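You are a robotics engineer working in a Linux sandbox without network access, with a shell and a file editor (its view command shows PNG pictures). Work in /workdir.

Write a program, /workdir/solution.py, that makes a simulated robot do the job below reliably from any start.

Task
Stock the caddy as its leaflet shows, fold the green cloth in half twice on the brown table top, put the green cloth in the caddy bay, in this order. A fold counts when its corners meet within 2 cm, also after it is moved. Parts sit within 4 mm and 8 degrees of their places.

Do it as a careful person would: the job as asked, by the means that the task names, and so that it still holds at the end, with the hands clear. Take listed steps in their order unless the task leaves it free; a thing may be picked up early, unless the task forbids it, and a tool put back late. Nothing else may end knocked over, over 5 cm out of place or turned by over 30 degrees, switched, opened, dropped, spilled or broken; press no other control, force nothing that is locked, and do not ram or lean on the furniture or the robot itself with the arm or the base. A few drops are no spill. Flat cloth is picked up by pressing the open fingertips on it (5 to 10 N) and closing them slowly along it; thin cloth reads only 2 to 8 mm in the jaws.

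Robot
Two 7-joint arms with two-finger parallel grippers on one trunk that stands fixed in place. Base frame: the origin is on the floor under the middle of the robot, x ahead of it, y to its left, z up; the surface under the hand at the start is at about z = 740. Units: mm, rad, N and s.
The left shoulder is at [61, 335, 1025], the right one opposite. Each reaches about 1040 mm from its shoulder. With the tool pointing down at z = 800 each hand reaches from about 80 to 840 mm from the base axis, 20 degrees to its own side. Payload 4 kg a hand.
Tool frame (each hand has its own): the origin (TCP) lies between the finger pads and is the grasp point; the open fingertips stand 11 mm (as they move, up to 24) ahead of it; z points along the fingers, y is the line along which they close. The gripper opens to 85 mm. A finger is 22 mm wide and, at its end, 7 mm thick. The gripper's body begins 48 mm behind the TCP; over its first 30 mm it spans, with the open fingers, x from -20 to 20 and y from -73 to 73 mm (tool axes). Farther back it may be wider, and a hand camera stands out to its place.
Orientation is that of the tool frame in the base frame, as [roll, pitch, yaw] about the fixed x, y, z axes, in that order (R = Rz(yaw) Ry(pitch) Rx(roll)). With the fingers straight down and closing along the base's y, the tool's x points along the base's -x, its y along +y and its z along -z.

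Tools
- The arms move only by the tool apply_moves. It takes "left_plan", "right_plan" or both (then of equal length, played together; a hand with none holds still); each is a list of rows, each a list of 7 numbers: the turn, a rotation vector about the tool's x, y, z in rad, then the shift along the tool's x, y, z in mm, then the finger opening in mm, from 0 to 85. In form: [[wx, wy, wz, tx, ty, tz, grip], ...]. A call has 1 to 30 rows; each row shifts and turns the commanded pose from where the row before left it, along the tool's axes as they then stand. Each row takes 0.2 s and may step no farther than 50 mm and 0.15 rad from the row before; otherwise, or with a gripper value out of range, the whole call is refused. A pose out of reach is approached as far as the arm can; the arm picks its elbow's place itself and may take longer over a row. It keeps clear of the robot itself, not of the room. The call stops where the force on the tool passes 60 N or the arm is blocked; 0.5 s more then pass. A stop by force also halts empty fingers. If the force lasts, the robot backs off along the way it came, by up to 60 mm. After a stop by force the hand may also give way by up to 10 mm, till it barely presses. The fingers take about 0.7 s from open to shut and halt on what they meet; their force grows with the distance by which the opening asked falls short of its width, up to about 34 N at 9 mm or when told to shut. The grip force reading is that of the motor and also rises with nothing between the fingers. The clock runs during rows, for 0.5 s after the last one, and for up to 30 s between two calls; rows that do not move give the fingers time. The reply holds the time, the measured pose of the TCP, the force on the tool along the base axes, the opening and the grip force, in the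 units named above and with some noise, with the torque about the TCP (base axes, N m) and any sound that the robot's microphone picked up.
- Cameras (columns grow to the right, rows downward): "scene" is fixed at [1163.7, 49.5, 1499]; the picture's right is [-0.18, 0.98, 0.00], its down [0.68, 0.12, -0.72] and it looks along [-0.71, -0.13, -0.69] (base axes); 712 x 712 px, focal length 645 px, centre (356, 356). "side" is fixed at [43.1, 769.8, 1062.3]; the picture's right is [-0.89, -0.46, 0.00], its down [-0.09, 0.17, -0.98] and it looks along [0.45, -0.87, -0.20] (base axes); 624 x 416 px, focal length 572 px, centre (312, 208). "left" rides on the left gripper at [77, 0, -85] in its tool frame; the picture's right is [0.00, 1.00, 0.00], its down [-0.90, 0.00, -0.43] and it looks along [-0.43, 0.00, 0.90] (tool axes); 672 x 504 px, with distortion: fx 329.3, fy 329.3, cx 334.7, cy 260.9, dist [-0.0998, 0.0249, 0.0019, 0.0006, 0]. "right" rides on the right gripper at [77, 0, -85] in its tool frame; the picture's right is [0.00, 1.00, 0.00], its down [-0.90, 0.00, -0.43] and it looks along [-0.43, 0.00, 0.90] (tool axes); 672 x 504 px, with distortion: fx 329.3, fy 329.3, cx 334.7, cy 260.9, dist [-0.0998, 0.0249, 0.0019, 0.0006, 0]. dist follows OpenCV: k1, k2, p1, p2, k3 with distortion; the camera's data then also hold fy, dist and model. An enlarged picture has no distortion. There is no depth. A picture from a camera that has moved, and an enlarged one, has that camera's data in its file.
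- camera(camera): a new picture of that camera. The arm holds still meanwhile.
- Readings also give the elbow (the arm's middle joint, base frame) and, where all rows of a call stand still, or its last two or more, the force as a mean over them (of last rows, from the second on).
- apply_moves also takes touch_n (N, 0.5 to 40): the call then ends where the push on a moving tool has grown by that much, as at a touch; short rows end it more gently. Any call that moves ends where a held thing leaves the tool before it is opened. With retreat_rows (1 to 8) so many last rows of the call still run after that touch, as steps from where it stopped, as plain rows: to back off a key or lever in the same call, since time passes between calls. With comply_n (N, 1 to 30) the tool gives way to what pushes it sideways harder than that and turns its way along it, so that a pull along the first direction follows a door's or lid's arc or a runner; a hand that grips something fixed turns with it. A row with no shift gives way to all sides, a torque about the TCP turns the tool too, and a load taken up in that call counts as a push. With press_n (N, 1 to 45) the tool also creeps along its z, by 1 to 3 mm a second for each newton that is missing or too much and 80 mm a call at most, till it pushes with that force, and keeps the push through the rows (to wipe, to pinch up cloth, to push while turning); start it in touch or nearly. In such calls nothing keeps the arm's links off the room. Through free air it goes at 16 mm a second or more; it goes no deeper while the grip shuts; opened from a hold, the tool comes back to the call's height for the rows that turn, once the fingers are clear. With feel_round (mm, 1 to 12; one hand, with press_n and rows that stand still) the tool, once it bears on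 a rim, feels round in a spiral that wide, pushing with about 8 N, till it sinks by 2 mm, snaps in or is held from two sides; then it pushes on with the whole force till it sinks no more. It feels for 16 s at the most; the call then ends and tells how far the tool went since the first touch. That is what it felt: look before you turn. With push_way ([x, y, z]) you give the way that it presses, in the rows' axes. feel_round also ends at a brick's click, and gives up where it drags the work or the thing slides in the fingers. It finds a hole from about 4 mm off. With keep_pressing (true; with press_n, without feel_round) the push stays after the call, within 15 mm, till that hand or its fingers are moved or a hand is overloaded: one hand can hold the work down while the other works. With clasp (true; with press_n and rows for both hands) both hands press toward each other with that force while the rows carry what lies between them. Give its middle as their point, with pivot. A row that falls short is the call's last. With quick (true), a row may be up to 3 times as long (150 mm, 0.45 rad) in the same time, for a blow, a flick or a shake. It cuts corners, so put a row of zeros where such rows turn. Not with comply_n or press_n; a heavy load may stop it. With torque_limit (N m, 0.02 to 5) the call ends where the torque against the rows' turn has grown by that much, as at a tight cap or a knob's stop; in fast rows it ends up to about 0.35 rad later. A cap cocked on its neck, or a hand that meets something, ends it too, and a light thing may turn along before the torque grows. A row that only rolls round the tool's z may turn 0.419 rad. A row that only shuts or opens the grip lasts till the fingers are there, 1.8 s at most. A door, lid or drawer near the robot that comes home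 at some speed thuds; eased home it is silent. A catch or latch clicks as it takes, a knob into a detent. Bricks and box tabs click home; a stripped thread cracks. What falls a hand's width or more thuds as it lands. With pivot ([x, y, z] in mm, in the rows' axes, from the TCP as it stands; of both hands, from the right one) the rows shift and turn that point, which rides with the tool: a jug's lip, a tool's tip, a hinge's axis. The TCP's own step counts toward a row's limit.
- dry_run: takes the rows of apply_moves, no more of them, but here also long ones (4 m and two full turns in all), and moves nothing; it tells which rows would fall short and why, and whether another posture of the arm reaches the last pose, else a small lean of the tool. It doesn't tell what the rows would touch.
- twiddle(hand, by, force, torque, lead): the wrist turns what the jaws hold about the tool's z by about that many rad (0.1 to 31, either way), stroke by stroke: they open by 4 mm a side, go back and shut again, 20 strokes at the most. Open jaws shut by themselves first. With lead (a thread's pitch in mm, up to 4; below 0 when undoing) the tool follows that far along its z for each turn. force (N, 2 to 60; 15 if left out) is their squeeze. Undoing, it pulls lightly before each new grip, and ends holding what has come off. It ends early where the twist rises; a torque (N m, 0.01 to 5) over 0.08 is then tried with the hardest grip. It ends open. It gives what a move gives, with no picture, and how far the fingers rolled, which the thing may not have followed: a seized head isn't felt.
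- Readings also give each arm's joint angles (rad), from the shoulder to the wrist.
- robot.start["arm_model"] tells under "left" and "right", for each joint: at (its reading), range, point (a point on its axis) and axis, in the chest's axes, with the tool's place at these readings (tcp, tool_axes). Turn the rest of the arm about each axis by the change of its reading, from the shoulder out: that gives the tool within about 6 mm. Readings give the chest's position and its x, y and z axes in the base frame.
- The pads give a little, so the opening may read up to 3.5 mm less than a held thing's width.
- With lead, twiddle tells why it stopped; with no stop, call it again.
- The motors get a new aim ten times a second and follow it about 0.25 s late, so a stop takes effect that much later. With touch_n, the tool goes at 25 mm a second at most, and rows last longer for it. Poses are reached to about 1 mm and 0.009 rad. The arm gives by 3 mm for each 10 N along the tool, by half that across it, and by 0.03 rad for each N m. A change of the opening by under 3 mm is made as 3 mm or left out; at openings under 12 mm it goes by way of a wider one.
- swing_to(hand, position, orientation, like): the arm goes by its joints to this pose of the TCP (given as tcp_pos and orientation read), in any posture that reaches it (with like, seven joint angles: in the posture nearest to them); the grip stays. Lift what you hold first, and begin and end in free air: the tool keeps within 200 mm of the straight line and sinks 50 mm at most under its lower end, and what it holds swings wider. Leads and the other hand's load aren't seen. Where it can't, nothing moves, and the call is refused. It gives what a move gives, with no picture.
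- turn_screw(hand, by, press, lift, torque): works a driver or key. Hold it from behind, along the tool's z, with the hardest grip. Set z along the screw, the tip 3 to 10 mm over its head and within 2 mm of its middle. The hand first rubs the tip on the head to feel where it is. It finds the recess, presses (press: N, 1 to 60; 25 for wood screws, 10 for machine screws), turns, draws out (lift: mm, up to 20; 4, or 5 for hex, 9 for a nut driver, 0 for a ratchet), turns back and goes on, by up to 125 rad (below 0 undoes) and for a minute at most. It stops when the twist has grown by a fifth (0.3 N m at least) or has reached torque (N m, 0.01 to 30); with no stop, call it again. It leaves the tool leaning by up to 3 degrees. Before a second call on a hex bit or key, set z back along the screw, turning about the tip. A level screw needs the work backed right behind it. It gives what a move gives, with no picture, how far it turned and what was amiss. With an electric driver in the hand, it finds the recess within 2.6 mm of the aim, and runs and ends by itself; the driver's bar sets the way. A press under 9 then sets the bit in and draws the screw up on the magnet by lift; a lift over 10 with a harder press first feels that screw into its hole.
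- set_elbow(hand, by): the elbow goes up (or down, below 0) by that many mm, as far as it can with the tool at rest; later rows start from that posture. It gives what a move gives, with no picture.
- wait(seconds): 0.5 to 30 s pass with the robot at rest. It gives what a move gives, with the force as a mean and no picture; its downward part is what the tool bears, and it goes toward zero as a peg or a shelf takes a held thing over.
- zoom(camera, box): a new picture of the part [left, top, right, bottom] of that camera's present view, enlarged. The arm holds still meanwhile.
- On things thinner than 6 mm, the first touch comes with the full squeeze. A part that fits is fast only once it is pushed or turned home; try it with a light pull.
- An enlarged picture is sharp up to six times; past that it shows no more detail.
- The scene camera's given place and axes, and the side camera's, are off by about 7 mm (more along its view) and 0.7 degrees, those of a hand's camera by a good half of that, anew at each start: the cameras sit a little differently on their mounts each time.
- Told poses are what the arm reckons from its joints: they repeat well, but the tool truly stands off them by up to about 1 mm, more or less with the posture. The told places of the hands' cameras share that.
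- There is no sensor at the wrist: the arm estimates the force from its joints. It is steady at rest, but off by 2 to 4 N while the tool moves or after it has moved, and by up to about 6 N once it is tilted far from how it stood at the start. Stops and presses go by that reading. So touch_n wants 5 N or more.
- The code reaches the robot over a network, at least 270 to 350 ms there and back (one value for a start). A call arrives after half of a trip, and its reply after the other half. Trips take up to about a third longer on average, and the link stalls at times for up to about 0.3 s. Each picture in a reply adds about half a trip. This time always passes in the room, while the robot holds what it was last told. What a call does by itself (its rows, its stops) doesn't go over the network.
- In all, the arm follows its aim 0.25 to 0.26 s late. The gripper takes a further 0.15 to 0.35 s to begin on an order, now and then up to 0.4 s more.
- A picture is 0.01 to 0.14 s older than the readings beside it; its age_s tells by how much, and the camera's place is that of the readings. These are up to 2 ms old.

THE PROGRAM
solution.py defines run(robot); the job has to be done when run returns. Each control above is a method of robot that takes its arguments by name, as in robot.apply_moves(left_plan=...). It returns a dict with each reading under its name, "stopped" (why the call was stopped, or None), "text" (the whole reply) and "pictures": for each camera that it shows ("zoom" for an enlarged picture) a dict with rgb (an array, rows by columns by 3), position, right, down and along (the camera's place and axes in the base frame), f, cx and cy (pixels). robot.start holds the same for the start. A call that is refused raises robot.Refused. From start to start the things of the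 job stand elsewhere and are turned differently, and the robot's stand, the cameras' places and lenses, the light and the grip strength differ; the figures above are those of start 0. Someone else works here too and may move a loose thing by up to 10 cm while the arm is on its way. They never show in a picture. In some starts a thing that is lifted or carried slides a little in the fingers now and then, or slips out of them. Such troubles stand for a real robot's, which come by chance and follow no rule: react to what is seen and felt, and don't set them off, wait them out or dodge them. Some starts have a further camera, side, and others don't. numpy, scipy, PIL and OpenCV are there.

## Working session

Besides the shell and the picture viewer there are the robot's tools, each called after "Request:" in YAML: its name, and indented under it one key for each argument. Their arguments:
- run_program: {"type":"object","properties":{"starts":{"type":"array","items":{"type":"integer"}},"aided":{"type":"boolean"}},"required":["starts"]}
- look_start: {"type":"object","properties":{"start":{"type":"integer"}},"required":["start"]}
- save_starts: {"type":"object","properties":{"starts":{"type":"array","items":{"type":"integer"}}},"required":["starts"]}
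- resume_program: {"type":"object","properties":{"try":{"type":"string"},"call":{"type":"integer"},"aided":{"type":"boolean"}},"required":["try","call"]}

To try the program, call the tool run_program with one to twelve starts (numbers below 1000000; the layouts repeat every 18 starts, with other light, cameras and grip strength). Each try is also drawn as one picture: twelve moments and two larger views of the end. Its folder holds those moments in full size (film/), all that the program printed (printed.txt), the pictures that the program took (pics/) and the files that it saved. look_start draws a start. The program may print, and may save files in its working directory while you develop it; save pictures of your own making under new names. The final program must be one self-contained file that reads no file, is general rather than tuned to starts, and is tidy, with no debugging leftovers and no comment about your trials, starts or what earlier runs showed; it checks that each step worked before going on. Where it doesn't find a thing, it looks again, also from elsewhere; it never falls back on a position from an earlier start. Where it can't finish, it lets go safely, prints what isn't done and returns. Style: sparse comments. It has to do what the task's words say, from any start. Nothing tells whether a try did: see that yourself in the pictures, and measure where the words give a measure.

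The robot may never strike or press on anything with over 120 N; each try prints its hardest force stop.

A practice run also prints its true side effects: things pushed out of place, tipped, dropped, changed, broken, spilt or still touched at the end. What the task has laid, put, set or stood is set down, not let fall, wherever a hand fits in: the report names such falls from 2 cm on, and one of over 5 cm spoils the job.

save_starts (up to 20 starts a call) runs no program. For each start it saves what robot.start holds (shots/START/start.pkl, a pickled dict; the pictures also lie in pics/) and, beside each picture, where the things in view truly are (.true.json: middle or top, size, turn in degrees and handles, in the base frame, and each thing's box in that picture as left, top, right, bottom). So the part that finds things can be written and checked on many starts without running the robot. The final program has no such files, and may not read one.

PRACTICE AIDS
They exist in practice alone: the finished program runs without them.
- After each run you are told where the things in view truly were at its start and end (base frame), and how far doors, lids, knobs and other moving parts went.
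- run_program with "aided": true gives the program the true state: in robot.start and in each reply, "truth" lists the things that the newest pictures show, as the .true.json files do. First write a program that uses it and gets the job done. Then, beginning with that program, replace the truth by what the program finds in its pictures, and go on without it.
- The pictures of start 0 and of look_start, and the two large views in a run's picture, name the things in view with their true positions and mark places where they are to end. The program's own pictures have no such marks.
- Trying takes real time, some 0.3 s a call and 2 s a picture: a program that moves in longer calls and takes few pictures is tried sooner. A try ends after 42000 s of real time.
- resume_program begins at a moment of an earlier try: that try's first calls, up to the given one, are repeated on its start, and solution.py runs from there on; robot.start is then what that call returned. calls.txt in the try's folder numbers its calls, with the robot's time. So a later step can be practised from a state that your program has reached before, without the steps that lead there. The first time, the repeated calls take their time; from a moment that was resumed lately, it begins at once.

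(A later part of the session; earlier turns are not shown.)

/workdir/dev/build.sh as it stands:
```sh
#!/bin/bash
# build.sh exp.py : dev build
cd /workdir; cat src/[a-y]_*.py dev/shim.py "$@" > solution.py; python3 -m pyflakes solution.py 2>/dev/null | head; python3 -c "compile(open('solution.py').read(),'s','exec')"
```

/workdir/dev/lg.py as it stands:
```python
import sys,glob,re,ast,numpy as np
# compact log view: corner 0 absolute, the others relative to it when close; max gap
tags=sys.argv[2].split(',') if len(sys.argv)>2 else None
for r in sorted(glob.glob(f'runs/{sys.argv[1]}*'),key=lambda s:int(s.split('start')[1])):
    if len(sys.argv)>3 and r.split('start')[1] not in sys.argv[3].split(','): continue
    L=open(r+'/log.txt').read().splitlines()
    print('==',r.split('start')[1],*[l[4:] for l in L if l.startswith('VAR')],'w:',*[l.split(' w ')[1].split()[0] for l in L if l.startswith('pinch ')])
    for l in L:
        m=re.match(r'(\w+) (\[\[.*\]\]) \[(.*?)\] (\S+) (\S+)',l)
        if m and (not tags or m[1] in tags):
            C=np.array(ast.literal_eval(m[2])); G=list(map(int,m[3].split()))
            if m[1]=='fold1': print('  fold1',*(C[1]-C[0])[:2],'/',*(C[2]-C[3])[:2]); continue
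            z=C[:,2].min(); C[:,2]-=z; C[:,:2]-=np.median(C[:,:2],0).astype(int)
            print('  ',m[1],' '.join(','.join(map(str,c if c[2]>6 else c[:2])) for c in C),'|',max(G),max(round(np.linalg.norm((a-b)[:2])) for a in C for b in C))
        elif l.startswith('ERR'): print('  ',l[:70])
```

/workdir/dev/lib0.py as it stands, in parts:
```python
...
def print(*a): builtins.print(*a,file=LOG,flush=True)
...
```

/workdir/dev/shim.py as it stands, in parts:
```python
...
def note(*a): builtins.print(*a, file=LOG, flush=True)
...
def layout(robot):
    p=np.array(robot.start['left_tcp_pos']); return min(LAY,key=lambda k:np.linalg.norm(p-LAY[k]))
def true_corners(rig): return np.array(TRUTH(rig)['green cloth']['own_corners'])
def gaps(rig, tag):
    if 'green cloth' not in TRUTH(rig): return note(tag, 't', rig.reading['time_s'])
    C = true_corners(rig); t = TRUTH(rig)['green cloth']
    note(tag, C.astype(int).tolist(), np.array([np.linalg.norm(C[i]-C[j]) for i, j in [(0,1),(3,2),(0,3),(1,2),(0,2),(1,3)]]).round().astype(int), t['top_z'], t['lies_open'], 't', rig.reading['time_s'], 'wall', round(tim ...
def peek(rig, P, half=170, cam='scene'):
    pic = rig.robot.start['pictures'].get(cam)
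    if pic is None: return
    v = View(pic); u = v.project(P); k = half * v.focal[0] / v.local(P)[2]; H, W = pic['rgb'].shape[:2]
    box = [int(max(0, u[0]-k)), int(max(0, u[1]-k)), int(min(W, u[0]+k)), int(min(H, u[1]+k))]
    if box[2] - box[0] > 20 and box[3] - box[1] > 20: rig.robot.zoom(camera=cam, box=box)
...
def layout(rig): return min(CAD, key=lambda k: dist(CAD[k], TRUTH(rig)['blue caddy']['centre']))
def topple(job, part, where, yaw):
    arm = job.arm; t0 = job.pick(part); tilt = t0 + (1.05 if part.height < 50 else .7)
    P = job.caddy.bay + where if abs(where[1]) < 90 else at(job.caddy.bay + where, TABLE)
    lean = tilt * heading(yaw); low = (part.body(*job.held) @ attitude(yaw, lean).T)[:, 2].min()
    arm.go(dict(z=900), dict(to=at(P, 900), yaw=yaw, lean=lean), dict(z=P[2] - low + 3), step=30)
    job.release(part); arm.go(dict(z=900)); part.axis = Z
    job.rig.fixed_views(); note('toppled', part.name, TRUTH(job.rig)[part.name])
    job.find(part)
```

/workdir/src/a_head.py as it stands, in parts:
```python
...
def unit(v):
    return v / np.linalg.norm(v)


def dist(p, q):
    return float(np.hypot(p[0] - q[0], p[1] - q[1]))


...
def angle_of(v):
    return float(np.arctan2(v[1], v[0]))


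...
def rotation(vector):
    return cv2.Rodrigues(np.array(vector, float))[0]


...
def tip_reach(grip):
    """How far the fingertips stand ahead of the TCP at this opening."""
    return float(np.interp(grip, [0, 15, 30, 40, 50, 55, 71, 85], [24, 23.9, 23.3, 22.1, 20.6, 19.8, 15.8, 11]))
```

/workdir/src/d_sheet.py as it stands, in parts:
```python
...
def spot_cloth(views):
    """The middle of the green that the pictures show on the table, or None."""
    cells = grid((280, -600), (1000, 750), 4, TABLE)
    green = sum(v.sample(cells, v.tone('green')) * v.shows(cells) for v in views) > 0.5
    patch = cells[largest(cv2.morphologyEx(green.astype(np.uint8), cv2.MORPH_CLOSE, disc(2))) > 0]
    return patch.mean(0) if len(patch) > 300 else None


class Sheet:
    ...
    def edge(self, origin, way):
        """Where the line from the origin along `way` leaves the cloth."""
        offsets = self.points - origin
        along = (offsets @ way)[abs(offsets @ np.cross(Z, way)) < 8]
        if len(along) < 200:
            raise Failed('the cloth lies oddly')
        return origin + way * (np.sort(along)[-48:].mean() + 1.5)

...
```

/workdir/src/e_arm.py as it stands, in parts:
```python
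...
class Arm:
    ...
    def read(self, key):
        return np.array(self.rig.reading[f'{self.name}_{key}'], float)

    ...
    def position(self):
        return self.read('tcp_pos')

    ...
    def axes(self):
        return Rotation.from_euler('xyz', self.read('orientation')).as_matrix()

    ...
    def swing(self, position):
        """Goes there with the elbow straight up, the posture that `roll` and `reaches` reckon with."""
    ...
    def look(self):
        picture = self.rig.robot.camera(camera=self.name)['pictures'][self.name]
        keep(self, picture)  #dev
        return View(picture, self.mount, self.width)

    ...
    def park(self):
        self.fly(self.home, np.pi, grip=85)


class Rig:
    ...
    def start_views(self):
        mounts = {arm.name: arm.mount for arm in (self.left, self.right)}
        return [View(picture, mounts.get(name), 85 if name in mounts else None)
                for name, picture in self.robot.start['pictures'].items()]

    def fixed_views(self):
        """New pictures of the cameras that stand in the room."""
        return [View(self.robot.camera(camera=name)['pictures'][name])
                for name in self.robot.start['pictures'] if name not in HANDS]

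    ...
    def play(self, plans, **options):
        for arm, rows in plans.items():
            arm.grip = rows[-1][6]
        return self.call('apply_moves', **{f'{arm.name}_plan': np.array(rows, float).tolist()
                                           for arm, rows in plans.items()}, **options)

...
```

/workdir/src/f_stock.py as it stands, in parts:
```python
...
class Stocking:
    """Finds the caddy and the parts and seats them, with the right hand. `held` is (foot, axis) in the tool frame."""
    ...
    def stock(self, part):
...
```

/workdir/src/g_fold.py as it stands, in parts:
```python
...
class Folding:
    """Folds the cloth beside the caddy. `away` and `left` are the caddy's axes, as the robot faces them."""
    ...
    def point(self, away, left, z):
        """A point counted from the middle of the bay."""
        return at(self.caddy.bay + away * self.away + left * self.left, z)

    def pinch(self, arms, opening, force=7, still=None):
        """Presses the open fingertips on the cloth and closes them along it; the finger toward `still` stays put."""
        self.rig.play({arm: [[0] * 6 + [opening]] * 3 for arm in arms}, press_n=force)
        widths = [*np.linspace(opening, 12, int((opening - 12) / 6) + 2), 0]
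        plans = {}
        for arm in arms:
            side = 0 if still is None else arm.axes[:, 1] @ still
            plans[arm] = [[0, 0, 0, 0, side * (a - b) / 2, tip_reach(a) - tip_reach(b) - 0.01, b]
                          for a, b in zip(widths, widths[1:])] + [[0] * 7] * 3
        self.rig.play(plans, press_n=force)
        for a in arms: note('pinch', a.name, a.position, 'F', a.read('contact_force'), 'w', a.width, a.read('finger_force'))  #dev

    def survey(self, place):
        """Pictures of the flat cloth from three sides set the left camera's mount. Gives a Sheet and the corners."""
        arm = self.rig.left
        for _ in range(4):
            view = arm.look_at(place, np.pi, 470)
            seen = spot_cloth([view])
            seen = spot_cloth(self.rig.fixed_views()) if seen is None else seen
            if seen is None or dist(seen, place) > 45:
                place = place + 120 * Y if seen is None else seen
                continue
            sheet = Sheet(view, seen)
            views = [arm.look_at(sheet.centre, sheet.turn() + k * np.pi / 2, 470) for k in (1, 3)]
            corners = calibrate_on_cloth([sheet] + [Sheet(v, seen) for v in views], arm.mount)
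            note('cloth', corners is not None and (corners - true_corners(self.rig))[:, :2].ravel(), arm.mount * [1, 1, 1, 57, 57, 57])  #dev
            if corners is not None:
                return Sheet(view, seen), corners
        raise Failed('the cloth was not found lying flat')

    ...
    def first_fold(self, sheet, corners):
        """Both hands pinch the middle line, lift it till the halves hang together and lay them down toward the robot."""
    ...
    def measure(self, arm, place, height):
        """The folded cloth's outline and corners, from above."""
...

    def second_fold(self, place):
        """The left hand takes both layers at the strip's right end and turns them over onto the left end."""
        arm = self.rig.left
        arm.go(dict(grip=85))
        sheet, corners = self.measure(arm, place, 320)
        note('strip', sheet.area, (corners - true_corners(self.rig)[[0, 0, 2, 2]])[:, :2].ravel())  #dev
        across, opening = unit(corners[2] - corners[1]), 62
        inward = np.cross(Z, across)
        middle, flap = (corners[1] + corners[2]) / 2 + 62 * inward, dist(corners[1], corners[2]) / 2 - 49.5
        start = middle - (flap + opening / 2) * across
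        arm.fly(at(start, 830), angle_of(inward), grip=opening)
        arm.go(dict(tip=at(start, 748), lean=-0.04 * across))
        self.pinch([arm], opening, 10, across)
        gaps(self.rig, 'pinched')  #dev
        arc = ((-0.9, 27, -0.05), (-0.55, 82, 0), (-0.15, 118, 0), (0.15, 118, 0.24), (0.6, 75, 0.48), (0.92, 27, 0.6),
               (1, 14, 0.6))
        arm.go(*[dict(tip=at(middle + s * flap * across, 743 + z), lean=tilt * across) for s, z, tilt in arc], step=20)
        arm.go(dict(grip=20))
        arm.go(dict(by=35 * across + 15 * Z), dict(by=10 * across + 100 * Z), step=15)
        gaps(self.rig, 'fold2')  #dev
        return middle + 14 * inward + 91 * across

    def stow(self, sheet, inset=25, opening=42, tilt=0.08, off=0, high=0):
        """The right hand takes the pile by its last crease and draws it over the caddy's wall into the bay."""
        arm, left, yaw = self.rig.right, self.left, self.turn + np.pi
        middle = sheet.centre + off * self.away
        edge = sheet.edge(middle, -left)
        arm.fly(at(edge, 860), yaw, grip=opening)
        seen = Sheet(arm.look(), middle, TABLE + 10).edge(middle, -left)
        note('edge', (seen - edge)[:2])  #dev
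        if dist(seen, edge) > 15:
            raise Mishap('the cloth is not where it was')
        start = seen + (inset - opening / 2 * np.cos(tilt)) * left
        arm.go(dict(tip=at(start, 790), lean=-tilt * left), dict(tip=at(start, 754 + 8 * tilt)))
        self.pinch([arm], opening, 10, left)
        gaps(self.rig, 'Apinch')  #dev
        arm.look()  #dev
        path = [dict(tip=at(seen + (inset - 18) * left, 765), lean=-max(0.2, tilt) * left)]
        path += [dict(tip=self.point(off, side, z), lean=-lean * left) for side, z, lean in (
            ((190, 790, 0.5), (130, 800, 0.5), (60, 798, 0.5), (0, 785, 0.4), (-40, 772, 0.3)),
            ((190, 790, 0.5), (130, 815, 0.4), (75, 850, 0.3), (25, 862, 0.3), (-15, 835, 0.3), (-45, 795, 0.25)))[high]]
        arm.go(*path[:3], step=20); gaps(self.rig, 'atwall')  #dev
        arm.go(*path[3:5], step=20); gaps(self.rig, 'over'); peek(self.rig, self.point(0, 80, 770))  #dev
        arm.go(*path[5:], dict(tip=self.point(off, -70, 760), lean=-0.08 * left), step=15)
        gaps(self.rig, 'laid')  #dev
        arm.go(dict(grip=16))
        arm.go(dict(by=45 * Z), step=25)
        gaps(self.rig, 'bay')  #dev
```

View /workdir/dev/a.png

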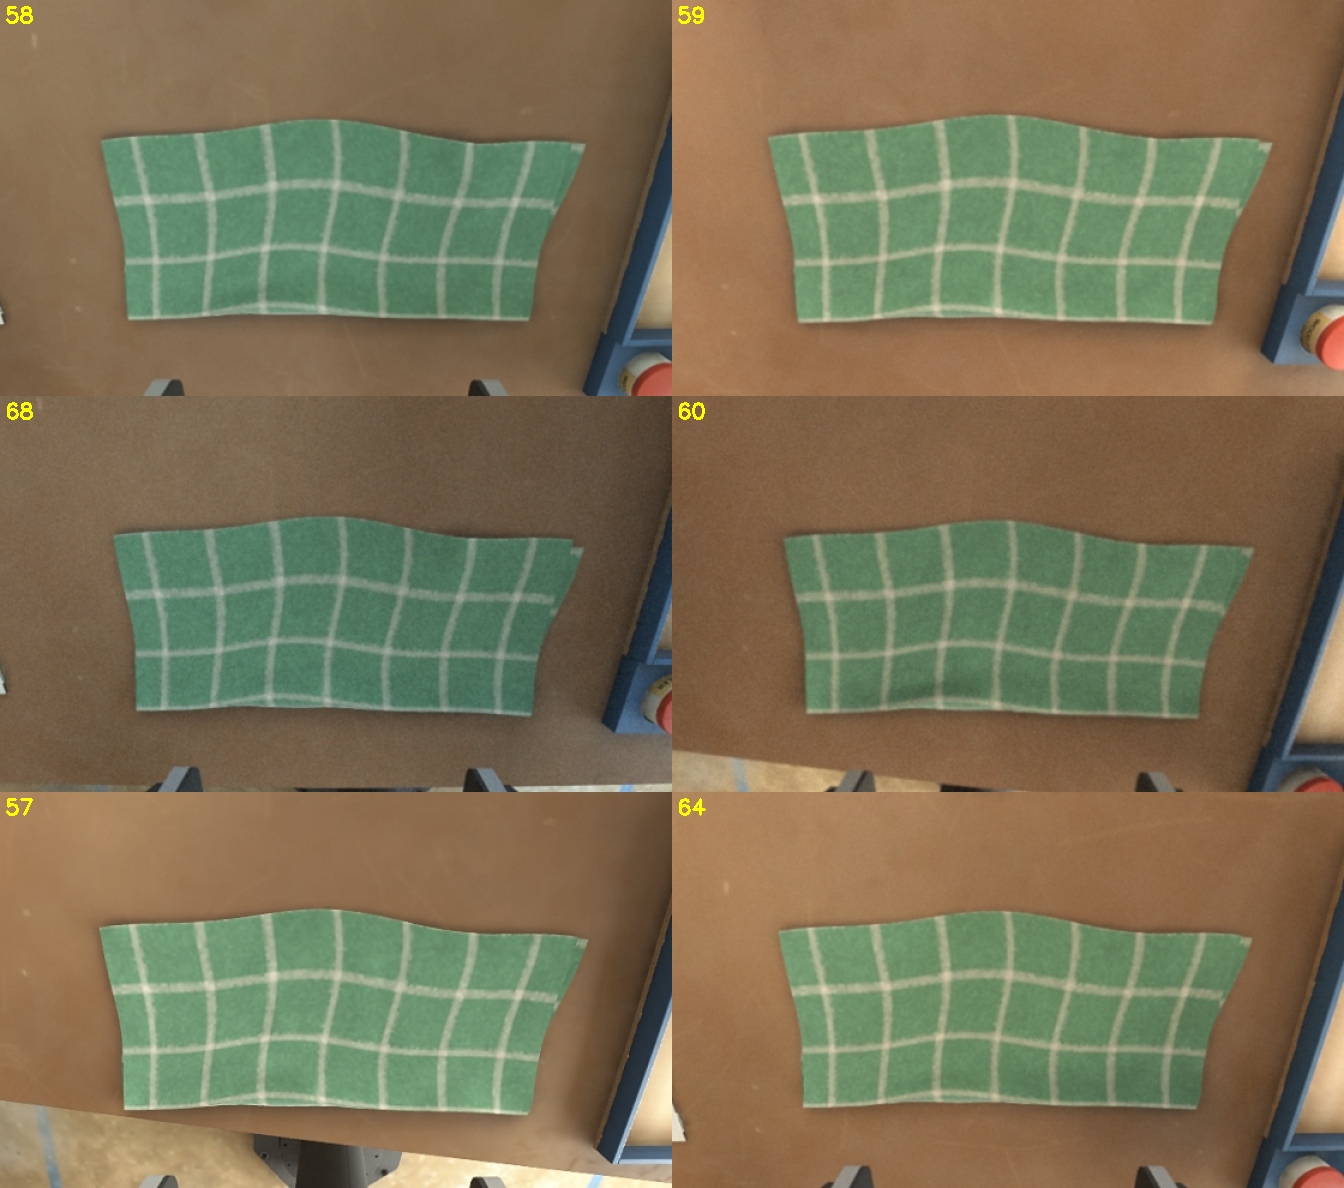

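```bash
cd /workdir; python3 dev/lg.py 014 Ts13,Tw10,Apinch,atwall,over,laid,bay 54,55,56,57,59,60,64,68 | grep -v ERR; ls runs/014_start59/pics | tail -12
```

```text
== 54 0 0 ts (22, 40, 0.5, 0, 0) w: 2.9 2.9 6.8 3.9
   Ts13 -3,-2,14 -5,2 3,6 3,-2 | 16 10
   Apinch 1,-7,14 -8,2 0,7 0,-1 | 19 14
   atwall 2,-12,14 -6,-3 0,11 0,3 | 26 23
   over 6,-7,33 -4,-2,21 1,9 -1,2 | 37 17
   laid 7,-13,12 -3,-6 0,12,7 0,5 | 26 26
   bay 7,-12,11 -4,-6 0,12,7 0,5 | 25 25
== 55 1 None ts (25, 42, 0.08, 0, 0) w: 2.8 7.2 3.5 4.8
   Ts13 -4,-1,13 -5,7,9 5,1 5,-3 | 17 14
   Apinch -3,-1,14 -6,7,9 4,1 5,-2 | 17 14
   atwall -2,-2,13 -8,7,9 2,2 3,-1 | 16 14
   over 7,-11 -6,2 0,1 0,-1 | 18 18
   laid 9,-7 -6,0,9 1,0 0,0 | 17 17
   bay 10,-7 -5,0,8 1,0 0,0 | 17 17
== 56 2 1 ss (25, 42, 0.08, 25, 0) w: 2.9 2.9 6.1 6.8
   Ts13 0,-1,15 -3,5,9 1,1 0,-7 | 16 12
   Apinch 4,1,15 -4,4,8 1,0 0,-8 | 18 13
   atwall 13,-3,13 -5,6,8 0,2 0,-6 | 21 20
   over 18,-3,14 -1,7 1,3 0,-6 | 25 21
   laid 34,-3 1,8,7 -3,3 -1,-5 | 37 37
   bay 35,-4 3,7,7 -3,3 -2,-7 | 39 39
== 57 3 None ss (25, 42, 0.08, 0, 0) w: 3.2 2.3 7.1 4.8
   Ts13 -1,-1,14 -2,2,9 2,3 3,-6 | 15 9
   Apinch 2,-2,12 -4,2,8 0,3 1,-5 | 12 9
   atwall 5,-1,12 -1,2,9 0,7 1,-2 | 14 9
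   over 11,-4 4,-2 -3,8 -3,1 | 19 18
   laid 12,-2 5,-1 -4,1,8 -4,1 | 17 16
   bay 12,-2 5,-1 -4,1,8 -4,1 | 17 16
== 59 5 None ww (25, 42, 0.08, 0, 0) w: 2.4 2.4 8.0 4.4
   Tw10 -1,-1,11 -3,4,7 1,2 1,-7 | 14 12
   Apinch 2,-2,12 -4,4,7 0,3 0,-6 | 13 11
   atwall 8,-4,13 -4,6,7 0,5 0,-4 | 17 16
   over 13,-9 -1,2 1,3 0,-2 | 18 18
   laid 13,-10,12 -2,0,12 0,-1,11 0,0 | 20 18
   bay 13,-10,12 -2,0,12 0,-1,11 0,0 | 20 18
== 60 6 0 ww (18, 36, 0.08, 0, 1) w: 2.4 2.4 5.6 8.4
   Tw10 -1,0,11 -4,2,7 2,1 3,-8 | 14 12
   Apinch 0,0,10 -4,1,7 1,0 2,-9 | 14 12
   atwall 0,-1,11 -4,0,8 1,4 3,-4 | 12 8
   over 1,0 -6,0 0,2 1,-5 | 9 9
   laid 3,0,8 -6,-1,8 0,0,8 0,0 | 10 9
   bay 4,0,8 -6,-1,9 0,0,9 0,0 | 11 10
== 64 10 2 ss (22, 40, 0.5, 0, 0) w: 2.1 2.4 5.7 3.9
   Ts13 -2,0,14 -3,2,7 2,1 3,-8 | 17 12
   Apinch 4,-3,11 -6,3 0,3 0,-6 | 13 12
   atwall 3,-3,11 -6,3,8 0,5 0,-3 | 12 11
   over 7,-2,16 -3,0,8 2,1 -1,-1 | 18 10
   laid 5,-5,12 -5,-1,8 1,3 -1,0 | 14 11
   bay 5,-5,12 -5,-1,8 1,3 -1,0 | 14 11
== 68 14 None ss (18, 36, 0.08, 0, 0) w: 2.1 2.8 3.9 6.4
   Ts13 -8,2,12 2,-1 0,3 0,-7 | 17 12
   Apinch -3,1,9 1,-1 0,2 0,-8 | 13 10
   atwall 12,-4,9 0,3 -1,8 1,-2 | 19 18
   over 16,-10,8 2,0 -2,9 -1,-1 | 27 26
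   laid 17,-5 1,-1,10 -2,1,14 0,0 | 24 20
   bay 17,-5 1,-1,10 -2,1,14 0,0 | 24 20
113_left.json
113_left.png
116_right.json
116_right.png
121_right.json
121_right.png
124_zoom.json
124_zoom.png
131_right.json
131_right.png
139_right.json
139_right.png
```

```bash
cd /workdir; python3 - <<'E'
p='src/g_fold.py'; s=open(p).read()
a=s.index("    def pinch(self"); b=s.index("    def survey(")
s=s[:a]+'''    def pinch(self, arms, opening, force=7, still=None, drop=0):
        """Presses the open fingertips on the cloth and closes them along it.

        The finger toward `still` stays put; the other, already lower by `drop`, keeps that much lower."""
        self.rig.play({arm: [[0] * 6 + [opening]] * 3 for arm in arms}, press_n=force)
        widths = [*np.linspace(opening, 12, int((opening - 12) / 6) + 2), 0]
        plans = {}
        for arm in arms:
            side = 0 if still is None else np.sign(arm.axes[:, 1] @ still)
            plans[arm] = []
            for a, b in zip(widths, widths[1:]):
                turn = side * drop * (1 / (max(a, 12) + 7) - 1 / (max(b, 12) + 7)) * X
                shift = [0, side * a / 2, tip_reach(a) - 0.01] - rotation(turn) @ [0, side * b / 2, tip_reach(b)]
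                plans[arm].append([*turn, *shift, b])
            plans[arm] += [[0] * 7] * 3
        self.rig.play(plans, press_n=force)
        for a in arms: note('pinch', a.name, a.position, 'F', a.read('contact_force'), 'w', a.width, a.read('finger_force'))  #dev

'''+s[b:]
a=s.index("    def second_fold(")
s=s[:a]+'''    def take_end(self, place, inset, opening, lean, drop, force):
        arm = self.rig.left
        arm.go(dict(grip=85))
        sheet, corners = self.measure(arm, place, 320)
        note('strip', sheet.area, (corners - true_corners(self.rig)[[0, 0, 2, 2]])[:, :2].ravel())  #dev
        across = unit(corners[2] - corners[1])
        inward = np.cross(Z, across)
        middle = (corners[1] + corners[2]) / 2 + 62 * inward
        held = sheet.edge(middle, -across) + inset * across
        flap, start = dist(held, middle), held - opening / 2 * across
        note('  flap', flap, 'old', dist(corners[1], corners[2]) / 2 - 49.5)  #dev
        arm.fly(at(start, 830), angle_of(inward), grip=opening)
        arm.go(dict(tip=at(start, 749), lean=-(lean + drop / (opening + 7)) * across))
        self.pinch([arm], opening, force, across, drop)
        gaps(self.rig, 'pinched')  #dev
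        return middle, flap, across

    def second_fold(self, place, *how):
        """The left hand takes both layers at the strip's right end and turns them over onto the left end."""
        arm = self.rig.left
        middle, flap, across = self.take_end(place, *how)
        arc = ((-0.9, 27, -0.05), (-0.55, 82, 0), (-0.15, 118, 0), (0.15, 118, 0.24), (0.6, 75, 0.48), (0.92, 27, 0.6),
               (1, 14, 0.6))
        arm.go(*[dict(tip=at(middle + s * flap * across, 743 + z), lean=tilt * across) for s, z, tilt in arc], step=20)
        arm.go(dict(grip=20))
        arm.go(dict(by=35 * across + 15 * Z), dict(by=10 * across + 100 * Z), step=15)
        gaps(self.rig, 'fold2')  #dev
        return middle + 14 * np.cross(Z, across) + 91 * across

'''+s[s.index("    def stow("):]
s=s.replace("""            ((190, 790, 0.5), (130, 800, 0.5), (60, 798, 0.5), (0, 785, 0.4), (-40, 772, 0.3)),
            ((190, 790, 0.5), (130, 815, 0.4), (75, 850, 0.3), (25, 862, 0.3), (-15, 835, 0.3), (-45, 795, 0.25)))[high]]""",
"""            ((190, 790, 0.5), (130, 815, 0.4), (75, 850, 0.3), (25, 862, 0.3), (-20, 835, 0.3), (-53, 795, 0.25)),
            ((220, 820, 0.3), (150, 860, 0.2), (90, 885, 0.2), (35, 885, 0.2), (-15, 845, 0.3), (-53, 798, 0.25)))[high]]""")
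s=s.replace("self.point(off, -70, 760)","self.point(off, -78, 760)")
s=s.replace("; peek(self.rig, self.point(0, 80, 770))","")
open(p,'w').write(s)
E
cat > dev/x4.py <<'E'
# pinch tests: inset, opening, lean, drop, force
P = dict(a28=(28, 40, .04, 0, 10), b28=(28, 40, .14, 0, 10), c28=(28, 40, 0, 3.5, 10), d28=(28, 40, 0, 5, 10), e28=(28, 40, .07, 0, 22),
         top=(46, 38, 0, 0, 10), c36=(36, 48, 0, 3.5, 10), a36=(36, 62, .04, 0, 10), b36=(36, 48, .1, 0, 10))
TESTS = ['a28', 'c28', 'b28', 'top', 'd28', 'e28']
LAYS = [0, 2, 4, 6, 8, 10, 11, 16, 3, 5, 14, 9]
TOP = {0: (0, (0, 0, 0), 3.6), 2: (1, (0, 30, 0), 2.0), 6: (0, (-20, 170, 0), 4.7), 8: (1, (-30, 170, 0), 3.5),
       11: (2, (20, -20, 0), 4.7), 16: (1, (0, -45, 0), 3.14)}

def trial(job, place, name):
    arm = job.rig.left
    middle, flap, across = job.take_end(place, *P[name]); arm.look()
    W = lambda s, z, tilt: dict(tip=at(middle + s * flap * across, 743 + z), lean=tilt * across)
    arm.go(W(-0.9, 27, -0.05), W(-0.55, 82, 0), step=20); gaps(job.rig, 'T' + name); arm.look()
    arm.go(W(-0.88, 30, -0.4), W(-1, 10, -0.6), step=20)
    arm.go(dict(grip=20))
    arm.go(dict(by=-40 * across + 4 * Z), dict(by=-10 * across + 100 * Z), step=15); gaps(job.rig, 'back')

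def smooth(job, arm, corner, tag, floor, heights):
    n, u = job.away, job.left; yaw = job.turn + 1.5 * np.pi
    W = lambda a, b, z: dict(tip=at(corner - a * n - b * u, floor + z))
    for z in heights:
        arm.go(dict(z=max(830, arm.position[2])), dict(W(45, 100, 50), yaw=yaw, lean=LEVEL, grip=42), W(45, 100, z + 5), step=30)
        arm.go(W(45, 95, z), W(45, 16, z), W(45, 14, 45), step=12); gaps(job.rig, tag + str(z))

def run(robot):
    rig = Rig(robot); L, R = rig.left, rig.right
    k = layout(rig); n = LAYS.index(k); top = TOP.get(k)
    st = (*((18, 36, .08), (20, 40, .3))[n % 2], (0, -12, -25)[n % 3], n // 6 if n % 2 else 1 - n // 6)
    tests = [TESTS[(n + j) % 6] for j in range(4 - bool(top))]; final = ('c36', 'b36')[n // 2 % 2]
    note('VAR', k, top and top[0], final, st)
    try:
        place = spot_cloth(rig.start_views())
        L.swing(L.home)
        job = Stocking(rig); job.survey()
        for i, p in enumerate(job.parts):
            if top and top[0] == i: topple(job, p, np.array(top[1], float), top[2])
            job.stock(p)
        note('stocked t', rig.reading['time_s'], 'wall', round(time.time() - T0))
        R.park()
        job = Folding(rig, job.caddy)
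        place = job.first_fold(*job.survey(place))
        for name in tests: trial(job, place, name)
        place = job.second_fold(place, *P[final])
        corner = place + 76 * job.away + 91 * job.left
        smooth(job, L, corner, 'S', 740, (13,))
        L.go(dict(grip=85))
        sheet, C = job.measure(L, place, 300); note('pile', sheet.area, C[:, :2].ravel(), corner)
        L.park()
        job.stow(sheet, *st)
        R.go(dict(grip=85)); sheet, C = job.measure(R, job.caddy.bay, 300); note('inbay', sheet.area, job.caddy.own(C)[:, :2].ravel())
    except Exception as e:
        import traceback; note('ERR', repr(e), traceback.format_exc()); rig.fixed_views()
E
sed -i 's/tilt = t0 + (1.05 if part.height < 50 else .7)/tilt = t0 + (1.2 if part.height < 50 else .7)/' dev/shim.py
dev/build.sh dev/x4.py; python3 -c "print([72+k for k in [0, 2, 4, 6, 8, 10, 11, 16, 3, 5, 14, 9]])"
```

```text
[72, 74, 76, 78, 80, 82, 83, 88, 75, 77, 86, 81]
```

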